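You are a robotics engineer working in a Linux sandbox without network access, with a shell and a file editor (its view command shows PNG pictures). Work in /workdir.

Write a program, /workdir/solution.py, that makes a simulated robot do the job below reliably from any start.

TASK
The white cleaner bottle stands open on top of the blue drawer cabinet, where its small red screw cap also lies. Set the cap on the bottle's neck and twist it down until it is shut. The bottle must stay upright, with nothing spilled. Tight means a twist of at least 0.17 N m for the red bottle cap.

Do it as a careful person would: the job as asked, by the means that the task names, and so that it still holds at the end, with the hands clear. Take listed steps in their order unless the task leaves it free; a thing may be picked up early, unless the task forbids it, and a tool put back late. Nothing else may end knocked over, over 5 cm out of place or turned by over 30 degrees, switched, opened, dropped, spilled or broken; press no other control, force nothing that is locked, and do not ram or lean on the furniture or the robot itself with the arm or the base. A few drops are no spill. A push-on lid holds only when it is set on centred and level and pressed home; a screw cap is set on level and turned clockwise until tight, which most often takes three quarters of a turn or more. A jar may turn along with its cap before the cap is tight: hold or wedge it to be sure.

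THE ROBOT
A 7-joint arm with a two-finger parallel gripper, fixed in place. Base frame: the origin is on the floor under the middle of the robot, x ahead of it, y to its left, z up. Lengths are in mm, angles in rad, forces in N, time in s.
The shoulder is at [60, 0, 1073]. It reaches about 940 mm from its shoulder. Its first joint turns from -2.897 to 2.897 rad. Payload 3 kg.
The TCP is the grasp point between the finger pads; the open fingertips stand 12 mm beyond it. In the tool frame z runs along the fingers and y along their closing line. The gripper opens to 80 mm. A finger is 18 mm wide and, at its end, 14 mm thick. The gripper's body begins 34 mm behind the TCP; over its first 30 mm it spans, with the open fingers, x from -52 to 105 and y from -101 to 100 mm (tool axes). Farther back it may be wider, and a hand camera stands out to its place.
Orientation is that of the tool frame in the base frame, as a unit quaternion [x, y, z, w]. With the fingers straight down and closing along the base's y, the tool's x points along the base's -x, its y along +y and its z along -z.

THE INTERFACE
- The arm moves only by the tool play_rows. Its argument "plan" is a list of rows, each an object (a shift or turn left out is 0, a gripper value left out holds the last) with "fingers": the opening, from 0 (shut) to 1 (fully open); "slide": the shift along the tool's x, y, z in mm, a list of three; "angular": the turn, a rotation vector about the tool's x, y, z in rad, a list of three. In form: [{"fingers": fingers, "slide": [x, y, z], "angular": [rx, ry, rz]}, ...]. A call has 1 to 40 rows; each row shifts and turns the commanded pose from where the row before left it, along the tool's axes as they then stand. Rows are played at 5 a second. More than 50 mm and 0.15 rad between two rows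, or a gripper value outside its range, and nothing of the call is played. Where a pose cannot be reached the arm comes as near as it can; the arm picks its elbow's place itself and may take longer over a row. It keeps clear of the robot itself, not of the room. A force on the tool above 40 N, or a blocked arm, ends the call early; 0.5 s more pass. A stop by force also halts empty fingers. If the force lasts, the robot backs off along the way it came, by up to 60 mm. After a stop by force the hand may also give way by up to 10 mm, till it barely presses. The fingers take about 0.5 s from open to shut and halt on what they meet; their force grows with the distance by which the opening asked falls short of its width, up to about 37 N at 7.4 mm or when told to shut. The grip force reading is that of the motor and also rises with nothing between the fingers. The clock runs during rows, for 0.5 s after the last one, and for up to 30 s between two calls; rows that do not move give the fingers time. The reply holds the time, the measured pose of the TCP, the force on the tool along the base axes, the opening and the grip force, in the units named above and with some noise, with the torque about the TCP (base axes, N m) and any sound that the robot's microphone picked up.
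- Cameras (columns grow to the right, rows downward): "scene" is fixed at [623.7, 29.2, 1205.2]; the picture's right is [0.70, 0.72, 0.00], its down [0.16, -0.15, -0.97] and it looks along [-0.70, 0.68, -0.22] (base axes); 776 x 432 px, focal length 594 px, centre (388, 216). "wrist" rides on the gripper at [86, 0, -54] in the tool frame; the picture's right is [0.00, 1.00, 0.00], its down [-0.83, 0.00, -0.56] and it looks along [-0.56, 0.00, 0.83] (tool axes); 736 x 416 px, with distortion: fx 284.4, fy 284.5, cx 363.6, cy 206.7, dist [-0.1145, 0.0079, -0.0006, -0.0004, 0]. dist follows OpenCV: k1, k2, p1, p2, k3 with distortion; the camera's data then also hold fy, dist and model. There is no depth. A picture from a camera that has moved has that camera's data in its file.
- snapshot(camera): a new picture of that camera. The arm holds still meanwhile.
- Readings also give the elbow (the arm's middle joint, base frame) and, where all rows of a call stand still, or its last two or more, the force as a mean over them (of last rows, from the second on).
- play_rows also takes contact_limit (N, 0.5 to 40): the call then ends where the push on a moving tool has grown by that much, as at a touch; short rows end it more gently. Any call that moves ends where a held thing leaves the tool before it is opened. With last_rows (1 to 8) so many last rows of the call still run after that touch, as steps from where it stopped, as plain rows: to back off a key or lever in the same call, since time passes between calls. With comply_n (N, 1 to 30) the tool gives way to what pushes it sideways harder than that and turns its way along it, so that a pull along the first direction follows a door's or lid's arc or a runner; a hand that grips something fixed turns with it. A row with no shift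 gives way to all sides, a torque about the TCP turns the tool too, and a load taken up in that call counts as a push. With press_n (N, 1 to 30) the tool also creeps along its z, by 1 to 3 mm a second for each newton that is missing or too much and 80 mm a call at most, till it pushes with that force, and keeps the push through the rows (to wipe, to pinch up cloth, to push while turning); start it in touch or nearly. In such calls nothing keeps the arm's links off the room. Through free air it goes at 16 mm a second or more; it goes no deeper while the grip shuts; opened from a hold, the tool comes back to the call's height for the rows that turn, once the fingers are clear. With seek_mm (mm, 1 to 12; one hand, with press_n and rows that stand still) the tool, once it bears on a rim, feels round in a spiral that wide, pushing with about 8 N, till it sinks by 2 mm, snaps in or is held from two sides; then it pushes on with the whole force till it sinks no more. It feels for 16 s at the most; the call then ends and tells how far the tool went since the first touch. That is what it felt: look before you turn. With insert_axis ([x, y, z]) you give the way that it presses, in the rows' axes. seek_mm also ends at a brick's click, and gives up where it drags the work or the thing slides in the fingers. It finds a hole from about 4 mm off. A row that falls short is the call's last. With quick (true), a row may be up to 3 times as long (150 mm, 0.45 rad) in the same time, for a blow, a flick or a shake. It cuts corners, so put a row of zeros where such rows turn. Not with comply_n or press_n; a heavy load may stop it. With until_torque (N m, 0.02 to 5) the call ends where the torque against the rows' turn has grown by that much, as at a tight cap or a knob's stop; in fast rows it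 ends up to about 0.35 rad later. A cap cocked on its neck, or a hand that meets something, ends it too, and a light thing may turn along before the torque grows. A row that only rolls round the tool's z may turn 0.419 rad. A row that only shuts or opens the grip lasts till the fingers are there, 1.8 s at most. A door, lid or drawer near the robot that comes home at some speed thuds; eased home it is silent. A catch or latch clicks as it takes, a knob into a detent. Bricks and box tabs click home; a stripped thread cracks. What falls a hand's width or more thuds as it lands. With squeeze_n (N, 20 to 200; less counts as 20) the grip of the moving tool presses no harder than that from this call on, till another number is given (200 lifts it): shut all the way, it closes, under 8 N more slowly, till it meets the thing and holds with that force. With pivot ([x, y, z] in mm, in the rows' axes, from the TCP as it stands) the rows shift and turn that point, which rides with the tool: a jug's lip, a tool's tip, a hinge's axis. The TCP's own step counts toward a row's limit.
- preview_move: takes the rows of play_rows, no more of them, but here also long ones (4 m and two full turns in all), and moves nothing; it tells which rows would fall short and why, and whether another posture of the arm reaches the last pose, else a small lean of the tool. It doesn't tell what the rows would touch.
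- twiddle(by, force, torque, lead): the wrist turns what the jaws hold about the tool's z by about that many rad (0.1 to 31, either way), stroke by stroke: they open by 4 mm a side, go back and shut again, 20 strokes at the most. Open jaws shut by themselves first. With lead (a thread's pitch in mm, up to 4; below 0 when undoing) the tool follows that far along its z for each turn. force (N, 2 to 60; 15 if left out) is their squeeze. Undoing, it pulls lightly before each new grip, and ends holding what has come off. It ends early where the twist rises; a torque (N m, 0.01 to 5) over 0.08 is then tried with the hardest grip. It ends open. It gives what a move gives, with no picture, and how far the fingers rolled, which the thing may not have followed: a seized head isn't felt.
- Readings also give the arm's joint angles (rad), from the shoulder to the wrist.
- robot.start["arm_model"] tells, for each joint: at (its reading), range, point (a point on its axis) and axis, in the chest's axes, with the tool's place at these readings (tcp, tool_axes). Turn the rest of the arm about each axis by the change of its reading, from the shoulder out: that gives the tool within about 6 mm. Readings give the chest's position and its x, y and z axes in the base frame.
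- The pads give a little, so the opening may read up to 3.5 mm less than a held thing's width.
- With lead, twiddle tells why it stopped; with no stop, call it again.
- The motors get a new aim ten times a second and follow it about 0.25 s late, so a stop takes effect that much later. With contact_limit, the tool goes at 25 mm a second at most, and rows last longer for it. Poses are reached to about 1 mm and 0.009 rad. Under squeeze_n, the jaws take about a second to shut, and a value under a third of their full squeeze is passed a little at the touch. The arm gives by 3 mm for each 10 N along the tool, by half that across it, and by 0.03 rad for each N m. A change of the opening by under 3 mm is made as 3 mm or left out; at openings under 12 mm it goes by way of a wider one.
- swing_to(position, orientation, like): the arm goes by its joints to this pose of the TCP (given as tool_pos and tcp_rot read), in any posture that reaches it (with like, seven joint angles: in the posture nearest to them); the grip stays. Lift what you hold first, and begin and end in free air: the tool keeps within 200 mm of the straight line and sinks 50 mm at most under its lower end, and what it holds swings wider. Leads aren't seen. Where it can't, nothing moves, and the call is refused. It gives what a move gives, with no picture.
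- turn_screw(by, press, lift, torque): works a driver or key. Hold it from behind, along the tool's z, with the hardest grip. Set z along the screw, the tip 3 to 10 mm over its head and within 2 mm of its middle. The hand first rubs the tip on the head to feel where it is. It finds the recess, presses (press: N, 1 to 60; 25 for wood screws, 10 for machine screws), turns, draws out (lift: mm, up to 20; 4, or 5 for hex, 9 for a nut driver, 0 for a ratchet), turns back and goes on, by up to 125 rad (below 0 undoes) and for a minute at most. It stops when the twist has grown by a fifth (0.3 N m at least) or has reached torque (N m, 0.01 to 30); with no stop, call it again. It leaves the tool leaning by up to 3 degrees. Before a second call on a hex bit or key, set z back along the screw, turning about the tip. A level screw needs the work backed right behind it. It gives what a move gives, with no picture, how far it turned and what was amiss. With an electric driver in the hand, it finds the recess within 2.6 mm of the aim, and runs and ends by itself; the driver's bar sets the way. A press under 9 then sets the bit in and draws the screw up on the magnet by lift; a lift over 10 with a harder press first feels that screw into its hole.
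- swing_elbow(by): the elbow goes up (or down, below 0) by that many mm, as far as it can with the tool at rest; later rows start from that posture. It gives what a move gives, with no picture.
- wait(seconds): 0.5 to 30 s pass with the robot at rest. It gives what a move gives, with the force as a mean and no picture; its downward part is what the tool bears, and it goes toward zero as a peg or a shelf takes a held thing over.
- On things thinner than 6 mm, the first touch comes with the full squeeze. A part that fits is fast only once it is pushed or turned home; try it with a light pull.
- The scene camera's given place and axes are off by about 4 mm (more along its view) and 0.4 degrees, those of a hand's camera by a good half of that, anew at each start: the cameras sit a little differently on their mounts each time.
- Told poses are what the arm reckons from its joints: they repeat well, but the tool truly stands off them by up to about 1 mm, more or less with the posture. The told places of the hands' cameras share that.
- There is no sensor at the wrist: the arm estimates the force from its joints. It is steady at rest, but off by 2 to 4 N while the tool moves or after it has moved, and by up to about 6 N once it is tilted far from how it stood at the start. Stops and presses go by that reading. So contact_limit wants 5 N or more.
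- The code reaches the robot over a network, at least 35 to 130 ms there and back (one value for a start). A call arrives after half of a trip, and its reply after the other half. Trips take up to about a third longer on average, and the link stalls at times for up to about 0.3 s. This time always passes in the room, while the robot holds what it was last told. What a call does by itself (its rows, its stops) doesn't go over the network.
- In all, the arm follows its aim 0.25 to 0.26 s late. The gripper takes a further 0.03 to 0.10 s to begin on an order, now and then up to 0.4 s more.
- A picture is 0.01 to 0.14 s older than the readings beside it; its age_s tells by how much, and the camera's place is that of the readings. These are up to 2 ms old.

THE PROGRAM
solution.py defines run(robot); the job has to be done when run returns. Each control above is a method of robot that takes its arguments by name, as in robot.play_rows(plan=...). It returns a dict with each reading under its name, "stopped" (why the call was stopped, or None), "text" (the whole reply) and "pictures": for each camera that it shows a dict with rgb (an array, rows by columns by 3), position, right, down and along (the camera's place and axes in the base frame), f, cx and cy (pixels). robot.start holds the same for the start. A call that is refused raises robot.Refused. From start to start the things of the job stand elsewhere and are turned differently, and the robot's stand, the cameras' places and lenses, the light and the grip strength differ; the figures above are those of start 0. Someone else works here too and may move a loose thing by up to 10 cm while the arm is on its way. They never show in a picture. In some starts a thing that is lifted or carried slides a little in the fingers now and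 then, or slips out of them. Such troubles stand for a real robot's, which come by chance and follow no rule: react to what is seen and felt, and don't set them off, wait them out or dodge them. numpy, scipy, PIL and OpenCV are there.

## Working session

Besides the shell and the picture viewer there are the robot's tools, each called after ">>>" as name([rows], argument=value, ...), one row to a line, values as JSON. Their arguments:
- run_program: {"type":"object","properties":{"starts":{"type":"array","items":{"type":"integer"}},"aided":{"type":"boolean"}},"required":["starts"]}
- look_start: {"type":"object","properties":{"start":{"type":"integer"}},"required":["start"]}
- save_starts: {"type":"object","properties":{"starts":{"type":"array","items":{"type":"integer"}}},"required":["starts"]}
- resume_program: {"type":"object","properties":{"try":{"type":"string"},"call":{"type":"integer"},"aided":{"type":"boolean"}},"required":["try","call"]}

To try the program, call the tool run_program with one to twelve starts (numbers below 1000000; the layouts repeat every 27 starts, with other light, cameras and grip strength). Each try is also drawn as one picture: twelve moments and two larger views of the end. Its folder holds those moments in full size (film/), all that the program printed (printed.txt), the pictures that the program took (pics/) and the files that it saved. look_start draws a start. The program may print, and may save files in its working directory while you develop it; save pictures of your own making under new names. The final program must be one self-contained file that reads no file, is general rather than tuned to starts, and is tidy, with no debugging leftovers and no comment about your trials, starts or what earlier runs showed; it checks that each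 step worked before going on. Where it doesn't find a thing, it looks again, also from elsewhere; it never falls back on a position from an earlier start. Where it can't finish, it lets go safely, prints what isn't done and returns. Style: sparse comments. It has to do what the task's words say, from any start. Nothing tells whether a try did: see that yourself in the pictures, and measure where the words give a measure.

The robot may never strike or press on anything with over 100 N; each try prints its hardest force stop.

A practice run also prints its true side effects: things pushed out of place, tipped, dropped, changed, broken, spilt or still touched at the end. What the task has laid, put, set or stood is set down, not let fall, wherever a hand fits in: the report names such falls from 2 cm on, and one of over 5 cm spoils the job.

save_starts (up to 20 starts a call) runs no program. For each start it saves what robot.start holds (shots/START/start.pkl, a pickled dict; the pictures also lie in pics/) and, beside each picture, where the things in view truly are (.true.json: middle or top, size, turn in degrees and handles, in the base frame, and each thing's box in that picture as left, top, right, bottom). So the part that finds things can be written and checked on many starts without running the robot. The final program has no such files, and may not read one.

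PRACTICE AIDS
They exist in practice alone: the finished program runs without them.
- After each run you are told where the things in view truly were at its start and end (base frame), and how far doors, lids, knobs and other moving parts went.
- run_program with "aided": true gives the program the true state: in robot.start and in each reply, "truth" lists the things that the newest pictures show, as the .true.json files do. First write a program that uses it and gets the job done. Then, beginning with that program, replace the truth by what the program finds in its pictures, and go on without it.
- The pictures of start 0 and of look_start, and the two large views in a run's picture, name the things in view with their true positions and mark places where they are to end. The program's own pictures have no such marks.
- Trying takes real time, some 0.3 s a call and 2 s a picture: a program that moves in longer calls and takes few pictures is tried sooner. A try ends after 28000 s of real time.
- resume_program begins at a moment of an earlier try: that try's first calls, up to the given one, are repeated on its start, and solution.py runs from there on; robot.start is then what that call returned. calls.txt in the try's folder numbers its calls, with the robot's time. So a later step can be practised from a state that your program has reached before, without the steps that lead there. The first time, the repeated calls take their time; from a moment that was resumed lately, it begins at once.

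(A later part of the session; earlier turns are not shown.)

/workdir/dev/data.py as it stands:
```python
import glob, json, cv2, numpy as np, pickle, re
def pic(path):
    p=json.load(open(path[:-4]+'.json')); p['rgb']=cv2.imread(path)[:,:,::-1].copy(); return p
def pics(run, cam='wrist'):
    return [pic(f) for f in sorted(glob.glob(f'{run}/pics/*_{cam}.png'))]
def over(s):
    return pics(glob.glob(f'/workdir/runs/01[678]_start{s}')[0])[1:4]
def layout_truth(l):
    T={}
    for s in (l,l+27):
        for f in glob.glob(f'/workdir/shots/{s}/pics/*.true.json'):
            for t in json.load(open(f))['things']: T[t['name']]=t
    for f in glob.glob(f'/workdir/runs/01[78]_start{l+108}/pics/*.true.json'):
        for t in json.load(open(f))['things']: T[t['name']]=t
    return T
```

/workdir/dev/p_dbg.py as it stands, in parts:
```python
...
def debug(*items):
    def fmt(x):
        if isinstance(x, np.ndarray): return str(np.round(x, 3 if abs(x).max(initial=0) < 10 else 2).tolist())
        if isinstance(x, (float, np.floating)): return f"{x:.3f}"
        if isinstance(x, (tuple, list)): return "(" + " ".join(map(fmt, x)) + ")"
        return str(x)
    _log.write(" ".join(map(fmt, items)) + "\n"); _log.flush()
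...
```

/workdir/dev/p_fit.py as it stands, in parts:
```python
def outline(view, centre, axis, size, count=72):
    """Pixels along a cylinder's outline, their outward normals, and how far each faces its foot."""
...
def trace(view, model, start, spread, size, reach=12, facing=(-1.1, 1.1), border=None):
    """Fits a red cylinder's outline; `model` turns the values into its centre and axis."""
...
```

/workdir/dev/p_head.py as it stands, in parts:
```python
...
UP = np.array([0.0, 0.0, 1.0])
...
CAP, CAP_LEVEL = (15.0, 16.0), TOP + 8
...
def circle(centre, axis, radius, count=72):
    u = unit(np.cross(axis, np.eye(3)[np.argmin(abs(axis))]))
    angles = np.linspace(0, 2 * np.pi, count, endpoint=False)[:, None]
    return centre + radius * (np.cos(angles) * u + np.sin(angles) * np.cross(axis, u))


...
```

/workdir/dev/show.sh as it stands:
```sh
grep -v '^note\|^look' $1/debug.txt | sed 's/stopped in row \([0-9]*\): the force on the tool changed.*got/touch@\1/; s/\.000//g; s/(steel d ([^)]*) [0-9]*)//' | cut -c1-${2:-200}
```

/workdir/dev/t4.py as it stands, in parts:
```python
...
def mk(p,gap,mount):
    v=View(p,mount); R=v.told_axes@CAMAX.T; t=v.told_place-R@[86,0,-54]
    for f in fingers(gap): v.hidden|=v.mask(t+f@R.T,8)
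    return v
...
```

View /tmp/a.png

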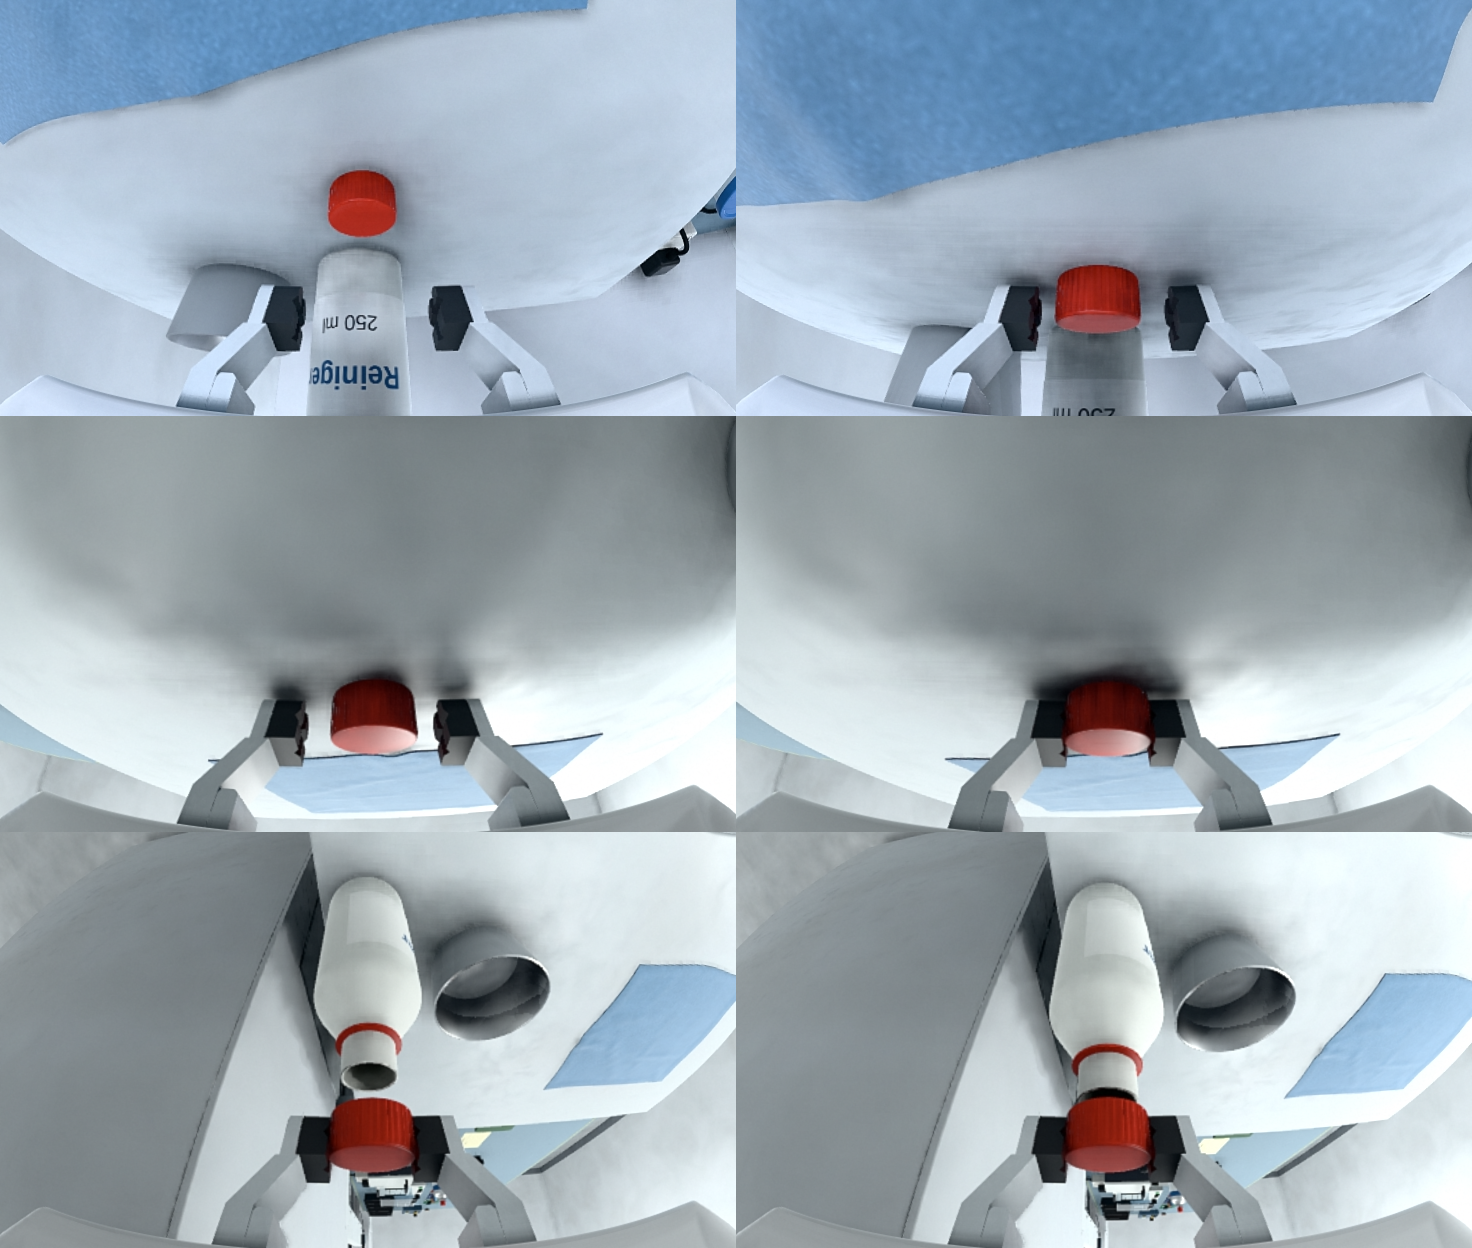

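```bash
cd /workdir && cat > dev/t5.py <<'EOF'
import sys; sys.path.insert(0,'/workdir/dev')
from t4 import *
cases=[('020_start26','026',48,[-0.741,-1.272,-4.25,-0.004,0,-0.001],[196.7,720.6,807.6]),
('020_start26','028',48,[-0.741,-1.272,-4.25,-0.004,0,-0.001],[196.7,720.6,807.6])]
import re
L=[l for l in open('runs/020_start12/debug.txt') if l.startswith('look')]
for l in L[:10]: print(l.strip())
m=eval(re.findall(r'\[.*?\]',L[8])[0]); c=eval(re.findall(r'\[.*?\]',L[8])[1])
cases+=[('020_start12','027',48,m,c),('020_start12','029',28,m,c)]
cols=[]
def crop(im,pts,x0,y0,k=4):
    t=cv2.resize(im[y0-50:y0+50,x0-58:x0+58],None,fx=k,fy=k,interpolation=cv2.INTER_CUBIC).copy()
    for q in pts: cv2.circle(t,tuple(np.round((q-[x0-58,y0-50]+0.5)*k-0.5).astype(int)),1,(0,255,0),-1)
    return t
for i,(r,n,gap,m,c) in enumerate(cases):
    p=pic(f'runs/{r}/pics/{n}_wrist.png'); v=mk(p,gap,np.array(m,float)); c=np.array(c)
    f=trace(v,lambda xy:(np.r_[xy,c[2]],UP),c[:2],50.,CAP)
    print(r,n,f.values,f.border,f.error,len(f.planes))
    f3=trace(v,lambda xy:(xy,UP),c,50.,CAP)
    print('   3dof',f3.values,f3.border,f3.error,len(f3.planes))
    pts,nn,faces=outline(v,c,UP,CAP)
    x0,y0=pts.mean(0).astype(int)
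    cols.append(np.vstack([crop(p['rgb'][:,:,::-1],pts,x0,y0),crop(cv2.cvtColor(np.clip(v.red*1.5,0,255).astype(np.uint8),cv2.COLOR_GRAY2BGR),pts,x0,y0)]))
cv2.imwrite('/tmp/a.png',np.hstack(cols))
EOF
python dev/t5.py
```

```text
look [0.0, 0.002, -0.003, -0.0, 0.0, 0.0] [406.03, 665.19, 808.0] [422.45, 404.58, 931.0]
look [-0.699, 0.955, 0.312, -0.001, -0.001, -0.0] [408.18, 665.14, 808.0] [424.53, 404.27, 930.95]
look [-1.389, 0.753, 0.428, -0.001, -0.0, 0.0] [408.37, 664.85, 807.94] [424.16, 403.61, 931.05]
look [-1.332, 0.95, -0.176, -0.001, -0.001, 0.001] [409.1, 665.3, 807.68] [424.5, 403.5, 931.21]
look [-2.443, 0.66, -1.188, -0.003, 0.001, 0.001] [409.51, 666.21, 807.67] [425.53, 403.58, 931.12]
look [-2.398, 0.262, -0.983, -0.003, 0.001, 0.002] [409.72, 666.01, 807.66] [425.53, 403.36, 931.16]
look [-2.383, 0.131, -0.562, -0.003, 0.0, 0.002] [409.96, 665.76, 807.55] [425.47, 403.34, 931.02]
look [-2.337, 0.158, -0.598, -0.003, 0.0, 0.002] [409.99, 665.87, 807.46] [425.46, 403.36, 931.07]
look [-2.269, 0.086, -0.522, -0.004, -0.0, 0.002] [410.05, 665.75, 807.63] [425.42, 403.37, 931.04]
look [-2.296, 0.312, -0.497, -0.004, 0.0, 0.002] None [425.3, 403.52, 931.6]
020_start26 026 [196.75732353 720.34758603] 0.17987984720501715 0.46557324078308665 72Traceback (most recent call last):
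  File "/workdir/dev/t5.py", line 20, in <module>
    print('   3dof',f3.values,f3.border,f3.error,len(f3.planes))
                    ^^^^^^^^^
AttributeError: 'NoneType' object has no attribute 'values'
```

View /tmp/a.png

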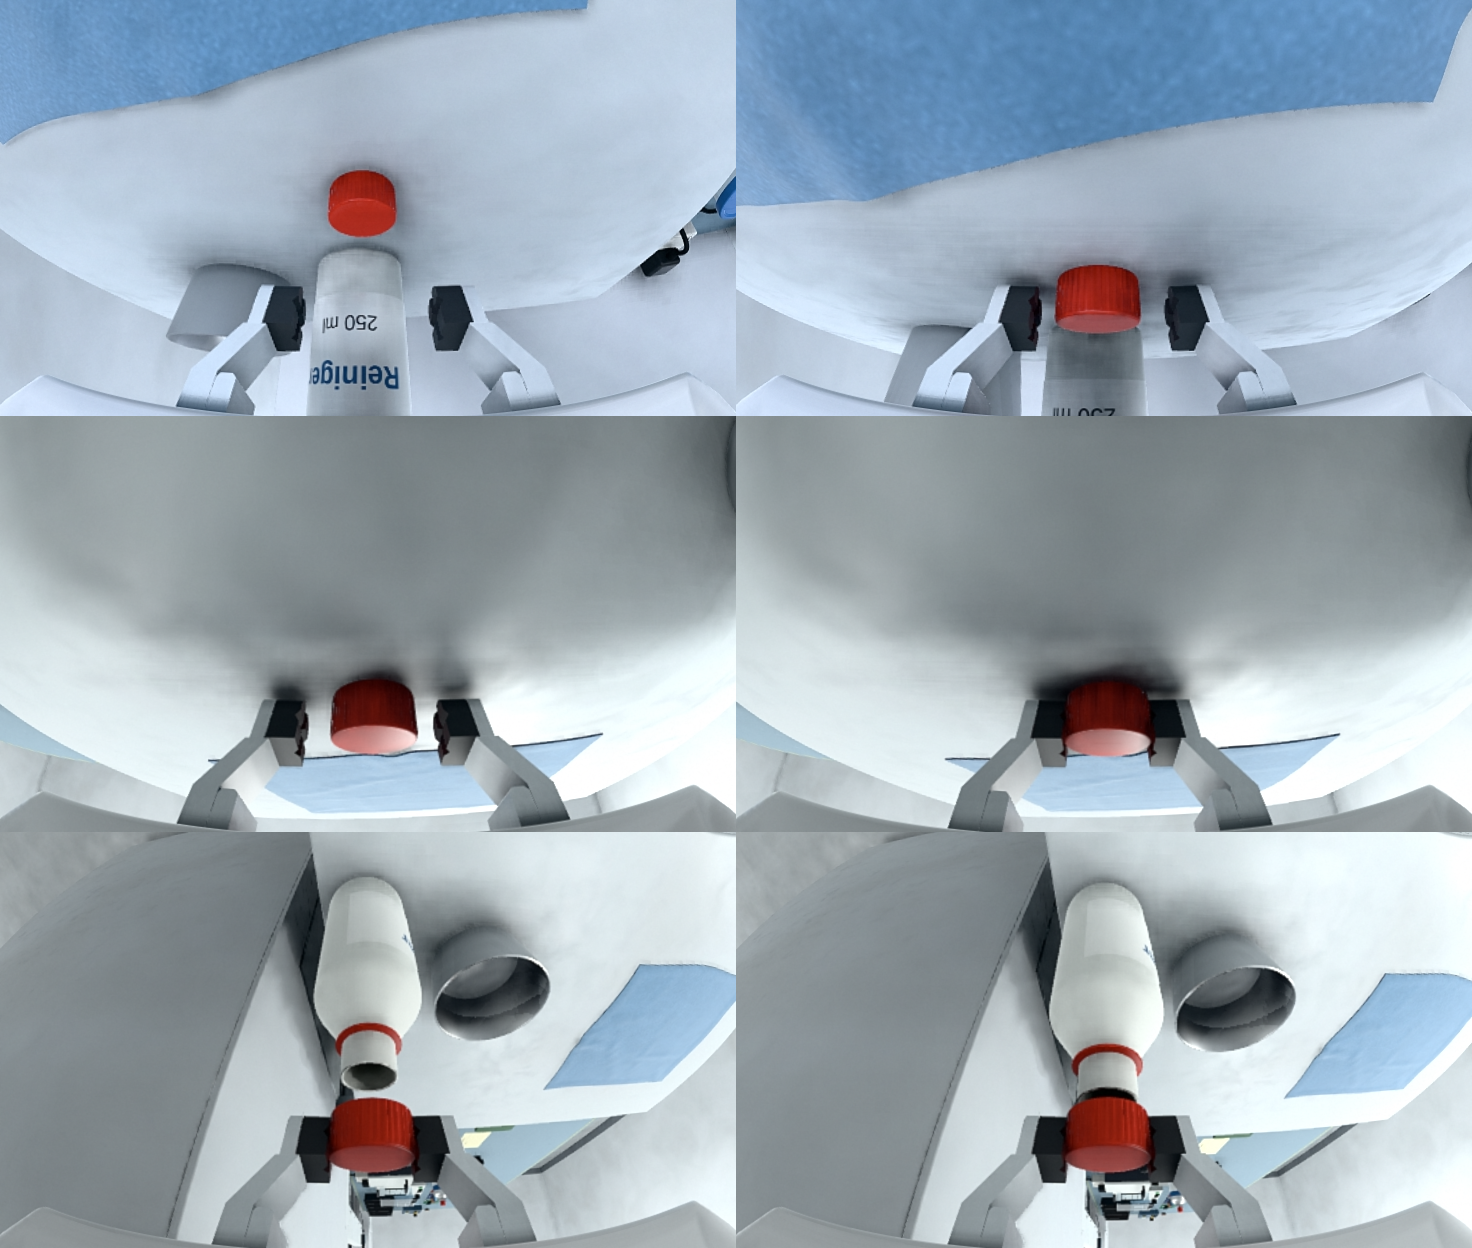

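```bash
cd /workdir && sed -i 's/^    f3=trace.*/    f3=trace(v,lambda xy:(xy,UP),c,50.,CAP,border=0.1)/; s/print(r,n,f.values,f.border,f.error,len(f.planes))/print(r,n,f and (f.values,f.border,f.error,len(f.planes)))/; s/print(.   3dof.*/print("   3dof",f3 and (f3.values,f3.border,f3.error))/' dev/t5.py && python dev/t5.py | tail -8
```

```text
020_start26 026 (array([196.75732353, 720.34758603]), np.float64(0.17987984720501715), np.float64(0.46557324078308665), 72)
   3dof (array([196.91837663, 721.14066598, 807.00219484]), np.float64(0.058397510753414913), np.float64(0.44870529192686726))
020_start26 028 (array([197.0189613 , 721.59736306]), np.float64(-0.07274602798946639), np.float64(0.5585187521686328), 71)
   3dof (array([196.77165485, 720.33180404, 808.02001025]), np.float64(0.09647402442049023), np.float64(0.5258785968560703))
020_start12 027 (array([409.89534274, 665.98289047]), np.float64(0.2794923351948763), np.float64(0.42401204470093457), 72)
   3dof (array([409.0668476 , 667.06416633, 807.02884035]), np.float64(0.09146225863060169), np.float64(0.42532618661509247))
020_start12 029 (array([409.37064867, 668.40235458]), np.float64(-0.13501513007231222), np.float64(0.14589043605041072), 33)
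   3dof (array([410.38921089, 667.02357812, 808.35240521]), np.float64(0.09924045233237118), np.float64(0.1718990175180317))
```

View /tmp/a.png

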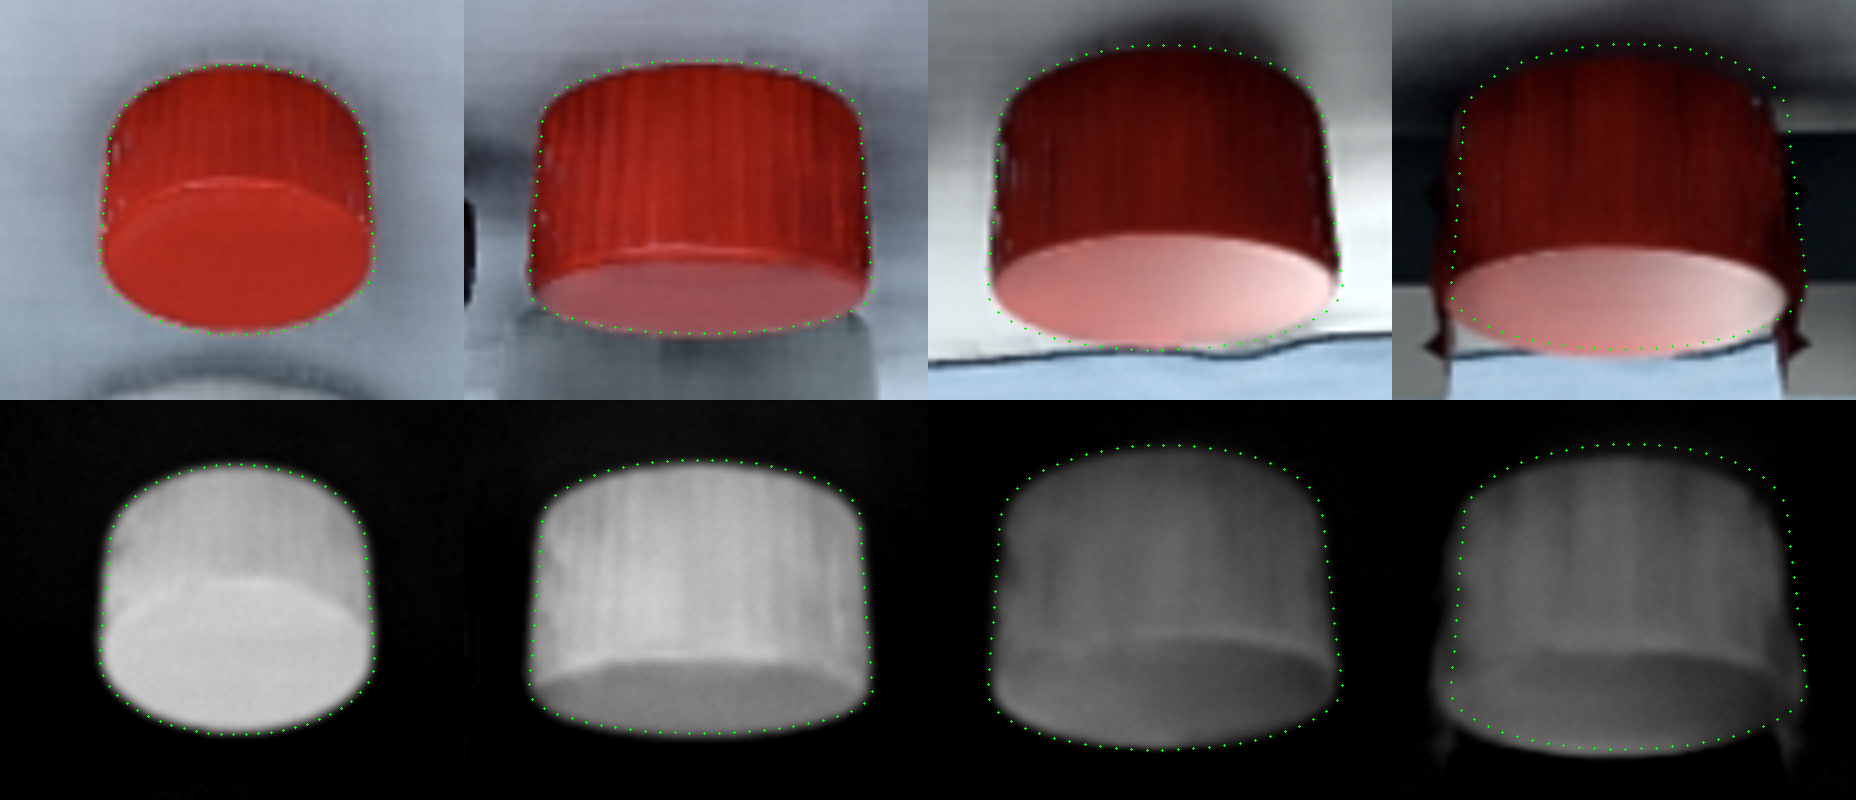

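```bash
cd /workdir && sh dev/show.sh runs/020_start6 190 | grep -v '^dish' | sed -n 7,80p; grep -l seek dev/e*.py
```

```text
grasp option 24.775 ([98.54, 788.04, 816.4] 4.964 -0.349) 12.540 (5.665 1.800)
PIC 31.900 ([98.5, 787.6, 1000.6] 4.968 -0.351) -0.691 ((cleaner (18 820 874) 0) (red bot (100 789 808) 0) )
PIC 38.600 ([97.9, 787.9, 860.5] 4.960 -0.351) -0.780 ((cleaner (18 820 874) 0) (red bot (100 789 808) 0) )
PIC 41.400 ([99.2, 787.6, 816.7] 4.960 -0.351) -0.810 ((cleaner (18 820 874) 0) (red bot (100 789 808) 0) )
PIC 43.700 ([99.0, 787.9, 817.0] 4.960 -0.347) -0.806 ((cleaner (18 820 874) 0) (red bot (99 789 808) 1) )
held [1.914, 1.243, 9.069, -0.347] [-0.096, 0.012, 0.075, 0.002] 0.163 0.126 [-1.198, 0.689, 0.0]
PIC 49.700 ([18.0, 818.5, 1000.6] 5.563 -0.349) -1.103 ((cleaner (18 820 874) 0) (red bot (18 819 992) 0) )
hold ([-0.38, -0.027, 0.4, 0.0] 0.154 35)
PIC 51.100 ([18.9, 819.6, 982.7] 5.572 -0.347) -1.131 ((cleaner (18 820 874) 0) (red bot (18 820 974) 0) )
hold ([-0.739, 0.048, 0.069, -0.003] 0.163 34)
PIC 52.600 ([18.8, 819.0, 970.2] 5.563 -0.348) -1.134 ((cleaner (18 820 874) 0) (red bot (18 819 961) 0) )
hold ([-0.557, 0.226, 0.405, 0.01] 0.169 35)
settle [0.044, -0.201, -0.349] -0.002 -0.001 -0
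STOP 57.100 [18.3, 818.6, 955.4] touch@11 () (1.834 0.969 -0.469 1.016 0.738 1.072 -1.143)
touch 0 0 14.552 [-0.36, -0.49, 14.55] (-0.700 -0.500 2.500) touch@11
twist 0 0 10 [-0.44, -0.38, 14.55] (-0.900 -2.200 10.700) (-0.230 -0.250 0.020) 28.300 None
twist 1.800 0 10 [0.37, 0.67, 13.06] (1.900 0.200 10.400) (-0.110 -0.050 0.120) 28.300 None
twist 0 -2.200 None [0.27, 0.66, 13.05] (1.600 0.400 7.400) (-0.030 0.030 0.120) 28.300 None
PIC 71.100 ([16.6, 819.7, 977.1] 5.566 -0.345) -1.091 ((cleaner (17 820 874) 0) (red bot (17 820 945) 0) )
inspect [-0.866, -0.681, 0.0] 0.150 0.098
cap height ([13.38] 0.386)
twist 1.600 0 10 [0.58, 0.75, 12.18] (1.600 -0.400 9.100) (-0.270 0.120 0.080) 28.500 None
twist 0 -1.900 None [0.38, 0.35, 12.18] (0.500 -0.700 9.300) (-0.200 0.020 -0.010) 28.500 None
twist 0 -2 None [0.38, 0.45, 12.18] (0 -0.300 5.900) (-0.300 0 -0.080) 28.500 None
PIC 87.800 ([15.7, 819.5, 977.8] 5.561 -0.343) -1.070 ((cleaner (17 819 874) 0) (red bot (17 819 944) 0) )
inspect [-0.304, -1.442, 0.0] 0.161 0.059
cap height ([12.27] 0.366)
twist 0 0 28 [0.67, 1.0, 12.2] (-2.100 -0.900 28.100) (-0.730 0.080 0) 28.900 None
twist 0.180 2 None [0.68, 1.23, 12.0] (-1.400 -2.700 30.900) (-0.650 0.050 0.040) 28.900 None
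twist 0.180 1.600 None [0.31, 1.74, 11.9] (-1.900 -6.100 31.800) (-0.590 -0.020 -0.010) 28.900 None
twist 0.180 1 None [0.43, 1.75, 11.7] (-0.500 -4.300 32.900) (-0.330 0.160 0.070) 28.900 None
gauge 0.020 (-0.300 -3.400 32.500)
twist 0.180 0.900 None [0.37, 2.09, 11.5] (1.100 -4.100 34.800) (-0.260 0.110 -0.010) 28.900 None
twist 0.180 -0 None [0.48, 2.29, 11.4] (2.100 -2.600 35.500) (-0.100 0.070 0.170) 28.900 None
twist 0.180 -0.300 None [0.15, 2.1, 11.3] (2 -1.900 33.900) (-0.450 0.220 0.110) 28.900 None
gauge 0.070 (1.300 -1.600 34.200)
twist 0.180 0.300 None [-0.02, 2.55, 11.2] (1.500 -2.700 36.500) (-0.180 0.070 0.140) 28.900 None
twist 0.180 -0.700 None [-1.02, 2.36, 11.2] (0.500 -3.100 35.700) (-0.150 0.180 0.260) 28.900 None
twist 0.180 -0.300 None [-2.49, 2.62, 11.0] (-0.700 -3.400 35.300) (-0.060 0.300 0.190) 28.900 None
gauge 0.170 (-0.700 -2.100 34.700)
twist 0 -12 None [-2.29, 2.7, 11.1] (-0.800 0.200 18.200) (0.170 0.380 -0.020) 28.900 None
twist 0 -5.400 None [-2.09, 2.69, 11.1] (-1.100 1.400 11.100) (0.150 0.330 0) 28.900 None
twist 0 -2.500 None [-1.7, 2.26, 11.3] (-0.500 1.200 7.200) (0.110 0.330 0.170) 28.900 None
PIC 147 ([14.6, 820.5, 977.4] 5.563 -0.348) -1.052 ((cleaner (14 819 874) 0) (red bot (14 819 944) 0) )
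inspect [-1.038, -2.029, 0.0] 0.120 0.147
cap height ([11.55] 0.332)
twist 0 0 28 [0.17, 0.5, 12.3] (-0.500 -1.300 27.400) (-0.690 0.130 0) 28.700 None
twist 0.180 2 None [0.1, 0.92, 12.2] (-0.700 -2.200 29.800) (-0.550 -0.100 0.280) 28.700 None
twist 0.180 2 None [-0.1, 1.7, 12.1] (-1.900 -2.200 32.300) (-0.540 -0.010 0.060) 28.700 None
twist 0.180 1 None [0.35, 1.73, 12.0] (-0.700 0.600 33.300) (-0.540 0.130 0.040) 28.700 None
gauge 0.220 (-0.500 -0.500 33.200)
twist 0 -11.400 None [0.16, 2.12, 12.0] (-0.100 2.100 18.400) (-0.240 0.050 -0.180) 28.700 None
twist 0 -5.400 None [0.06, 1.71, 12.1] (-0.300 3 11.800) (-0.110 0.030 -0.210) 28.700 None
twist 0 -2.800 None [0.16, 1.69, 12.1] (-0.300 3.100 8.300) (0.030 -0.070 0.030) 28.700 None
PIC 174.800 ([13.0, 818.8, 970.9] 5.039 -0.350) -0.531 ((cleaner (14 821 874) 0) (red bot (14 821 944) 0) )
inspect [-1.048, -0.368, 0.0] 0.203 0.181
cap height ([11.72] 0.426)
```

```bash
cd /workdir && sh dev/show.sh runs/020_start17 190 | grep -v '^dish' | sed -n 7,90p
```

```text
grasp option 46.191 ([204.0, 669.48, 816.8] 6.101 -0.436) 5.868 (5.742 1.900)
PIC 26.100 ([204.1, 669.6, 1001.5] 6.100 -0.436) -1.918 ((cleaner (144 703 874) 0) (red bot (203 670 808) 0) )
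PIC 32.800 ([203.8, 669.3, 862.5] 6.100 -0.435) -2.023 ((cleaner (144 703 874) 0) (red bot (203 670 808) 0) )
PIC 35.800 ([204.1, 669.2, 816.3] 6.100 -0.436) -2.073 ((cleaner (144 703 874) 0) (red bot (203 670 808) 0) )
PIC 38 ([204.1, 669.2, 816.4] 6.100 -0.436) -2.073 ((cleaner (144 703 874) 0) (red bot (203 670 808) 0) )
held [2.86, -0.063, 8.659, -0.436] [-0.226, -0.065, 0.178, 0.003] 0.063 0.122 [-1.028, -0.04, 0.0]
PIC 44 ([146.4, 702.2, 1000.5] 5.745 -0.439) -1.539 ((cleaner (144 703 874) 0) (red bot (145 703 992) 0) )
hold ([-0.291, -0.247, 0.58, 0.003] 0.176 35)
PIC 45.400 ([145.9, 701.9, 982.4] 5.736 -0.432) -1.539 ((cleaner (144 703 874) 0) (red bot (145 703 974) 0) )
hold ([-0.157, 0.094, 0.259, -0.001] 0.199 34)
PIC 46.800 ([146.0, 701.8, 969.6] 5.746 -0.435) -1.574 ((cleaner (144 703 874) 0) (red bot (145 703 961) 0) )
hold ([-0.146, -0.163, 0.429, 0.008] 0.164 35)
settle [-0.289, 0.023, -0.1] 0.004 0 -0.001
STOP 51.100 [146.1, 702.2, 955.0] touch@11 () (1.403 0.543 -0.037 1.655 0.578 0.874 -1.585)
touch 0 0 14.806 [-0.14, 0.34, 14.81] (0.300 -0.200 2.600) touch@11
twist 0 0 10 [-0.04, 0.64, 14.81] (-0.300 -1.600 9) (-0.140 -0.100 0.070) 29 None
twist 1.900 0 10 [0.07, 1.25, 14.01] (0.600 -2.300 11.300) (0.330 0.030 0.100) 29 None
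twist 0 -2.100 None [-0.12, 1.33, 13.91] (0.500 -1.400 9) (0.230 0.050 0) 29 None
PIC 67.300 ([145.0, 703.6, 976.3] 5.743 0.003) -1.281 ((cleaner (145 705 874) 0) (red bot (145 705 945) 0) )
inspect [1.505, 0.405, 0.0] 0.117 0.265
cap height ([13.17] 0.452)
twist 1.900 0 10 [0.45, 1.69, 12.17] (0.600 1.100 11) (-0.080 0.190 -0.250) 28.800 None
twist 0 -2.800 None [0.74, 1.12, 12.27] (0.400 1.100 5.300) (0.070 0.100 -0.230) 28.800 None
PIC 83.600 ([147.6, 704.4, 975.6] 5.745 -0.001) -1.246 ((cleaner (152 704 874) 0) (red bot (152 704 944) 0) )
inspect [6.8, -2.246, 0.0] 0.148 0.305
cap height ([12.13] 0.390)
twist 0 0 28 [0.08, 2.48, 12.29] (-1.500 -4 27.400) (-0.250 0.030 0.100) 28.800 None
twist 0.210 2 None [0.24, 2.72, 12.09] (-2.500 -4 28.300) (-0.040 0.150 0.070) 28.800 None
twist 0.210 2 None [-0.26, 2.24, 11.69] (-2.200 -3.500 32.500) (-0.130 0.250 -0.130) 28.800 None
twist 0.210 0.900 None [-0.54, 2.55, 11.19] (-2.700 -2 31.400) (-0.070 0.060 -0.200) 28.800 None
gauge -0.020 (-1.500 -3.100 32.500)
twist 0.210 0.900 None [-0.395, 3.001, 9.484] (-2.600 -4.500 33.200) (0.080 0.060 0.010) 28.800 None
twist 0.210 0.600 None [-0.902, 3.379, 8.982] (-3.100 -5.100 33) (0.120 0.060 -0.040) 28.800 None
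twist 0.210 0.600 None [-1.852, 4.494, 8.681] (-4.100 -1.700 31.800) (0.370 0.020 -0.060) 28.800 None
gauge 0.100 (-3.700 -1.200 31.700)
twist 0.210 1.200 None [-0.427, 5.087, 8.676] (-2.800 1.500 35.600) (0.270 0.010 0.010) 28.500 None
twist 0.210 -0.300 None [1.434, 4.244, 8.678] (0.600 2.200 32.900) (0.240 -0.020 -0.010) 28.500 None
twist 0.210 0.800 None [0.809, 4.432, 8.579] (-0.800 -1.100 35.800) (0.330 0.130 0.070) 28.500 None
gauge 0.240 (-1 -0.600 35.200)
twist 0 -12.500 None [0.914, 3.944, 8.677] (0.200 4.600 14.700) (0.660 0.140 -0.190) 28.500 None
twist 0 -4.300 None [0.599, 2.912, 8.282] (0.900 1.900 9.700) (0.480 0.120 -0.250) 28.500 None
twist 0 -2.300 None [0.697, 2.183, 8.685] (0.200 1.900 4.700) (0.460 0.090 -0.230) 28.500 None
PIC 138.400 ([154.6, 704.3, 967.6] 3.833 -0.012) 0.548 ((cleaner (157 706 874) 0) (red bot (157 706 944) 0) )
inspect [2.817, -0.348, 0.0] 0.157 0.210
cap height ([11.27] 0.344)
```

```bash
cd /workdir && ls runs/020_start17; tail -42 runs/020_start17/calls.txt | cut -c1-220; cat runs/020_start17/printed.txt; cat dev/lib.py | head -50
```

```text
calls.txt
debug.txt
film
film.png
pics
printed.txt
solution.py
34 52.7 s play_rows
35 56.9 s play_rows
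36 58.3 s play_rows
37 59.9 s play_rows
38 61.3 s play_rows
39 66.1 s play_rows
40 67.3 s play_rows
41 67.4 s snapshot
42 69.6 s play_rows
43 71.2 s play_rows
44 75.4 s play_rows
45 76.8 s play_rows
46 78.3 s play_rows
47 82.6 s play_rows
48 83.6 s play_rows
49 83.7 s snapshot
50 85.9 s play_rows
51 87.5 s play_rows
52 89.7 s play_rows
53 91.3 s play_rows
54 92.8 s play_rows
55 94.4 s play_rows
56 102.0 s wait
57 103.5 s wait
58 105.1 s play_rows
59 106.7 s play_rows
60 108.3 s play_rows
61 115.9 s wait
62 117.4 s wait
63 119.0 s play_rows
64 120.6 s play_rows
65 122.2 s play_rows
66 129.7 s wait
67 131.3 s wait
68 132.7 s play_rows
69 134.1 s play_rows
70 135.4 s play_rows
71 137.1 s play_rows
72 138.4 s play_rows
73 138.5 s snapshot
74 139.8 s play_rows
75 141.3 s play_rows
The cap is on the bottle and tight.
import numpy as np, cv2, pickle
from scipy.spatial.transform import Rotation as Rot

def down(yaw, tilt=0.0):
    x = np.array([np.cos(yaw), np.sin(yaw), 0]); z = np.array([0, 0, -1.0])
    return np.column_stack([x, np.cross(z, x), z]) @ Rot.from_rotvec([0, tilt, 0]).as_matrix()

class Arm:
    def __init__(s, robot):
        s.robot = robot; s.r = robot.start; s.n = 0; s.log = []
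    @property
    def p(s): return np.array(s.r['tool_pos'], float)
    @property
    def R(s): return Rot.from_quat(s.r['tcp_rot']).as_matrix()
    def show(s, tag, full=False):
        r = s.r
        e = Rot.from_matrix(s.R).as_euler('ZYX', degrees=True); e[2] = e[2] % 360 - 180; e = e.round(1).tolist()
        print(tag, 't', r['t'], 'p', r['tool_pos'], 'e', e, 'F', r['wrist_force'], 'T', r['wrist_torque'], 'gap', r['finger_gap'], r['finger_force'], 'q7', r['joint angles'][6], 'stop', (r['stopped'] or '')[:60])
        extra = [l for l in r['text'].split('\n') if not l.startswith(('t:', 'tool_pos', 'tcp_rot', 'wrist_', 'finger_', 'joint', 'elbow', 'chest', 'mean force', 'stopped'))]
        if extra: print('    ', extra)
        if full: print(r['text'], list(r.keys()), list(r.get('pictures', {})))
    def play(s, plan, **kw):
        s.r = s.robot.play_rows(plan=plan, **kw); return s.r
    def rows(s, p, R, step=40, turn=0.13, fingers=None):
        p0, R0 = s.p, s.R
        rv = Rot.from_matrix(R0.T @ R).as_rotvec(); d = np.asarray(p) - p0
        n = int(max(1, np.ceil(np.linalg.norm(d) / step), np.ceil(np.linalg.norm(rv) / turn)))
        out = []
        for i in range(n):
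            Ri = R0 @ Rot.from_rotvec(rv * i / n).as_matrix()
            row = {'slide': (Ri.T @ d / n).tolist(), 'angular': (rv / n).tolist()}
            if fingers is not None: row['fingers'] = fingers
            out.append(row)
        return out
    def go(s, p, R, step=40, turn=0.13, fingers=None, **kw):
        rows = s.rows(p, R, step, turn, fingers)
        for i in range(0, len(rows), 40): s.play(rows[i:i + 40], **kw)
        return s.r
    def snap(s, cam='wrist', tag=''):
        r = s.robot.snapshot(camera=cam)
        s.log.append((tag, cam, r['pictures'][cam], s.p, s.R, r.get('truth')))
        pickle.dump(s.log, open('log.pkl', 'wb'))
        return r
```

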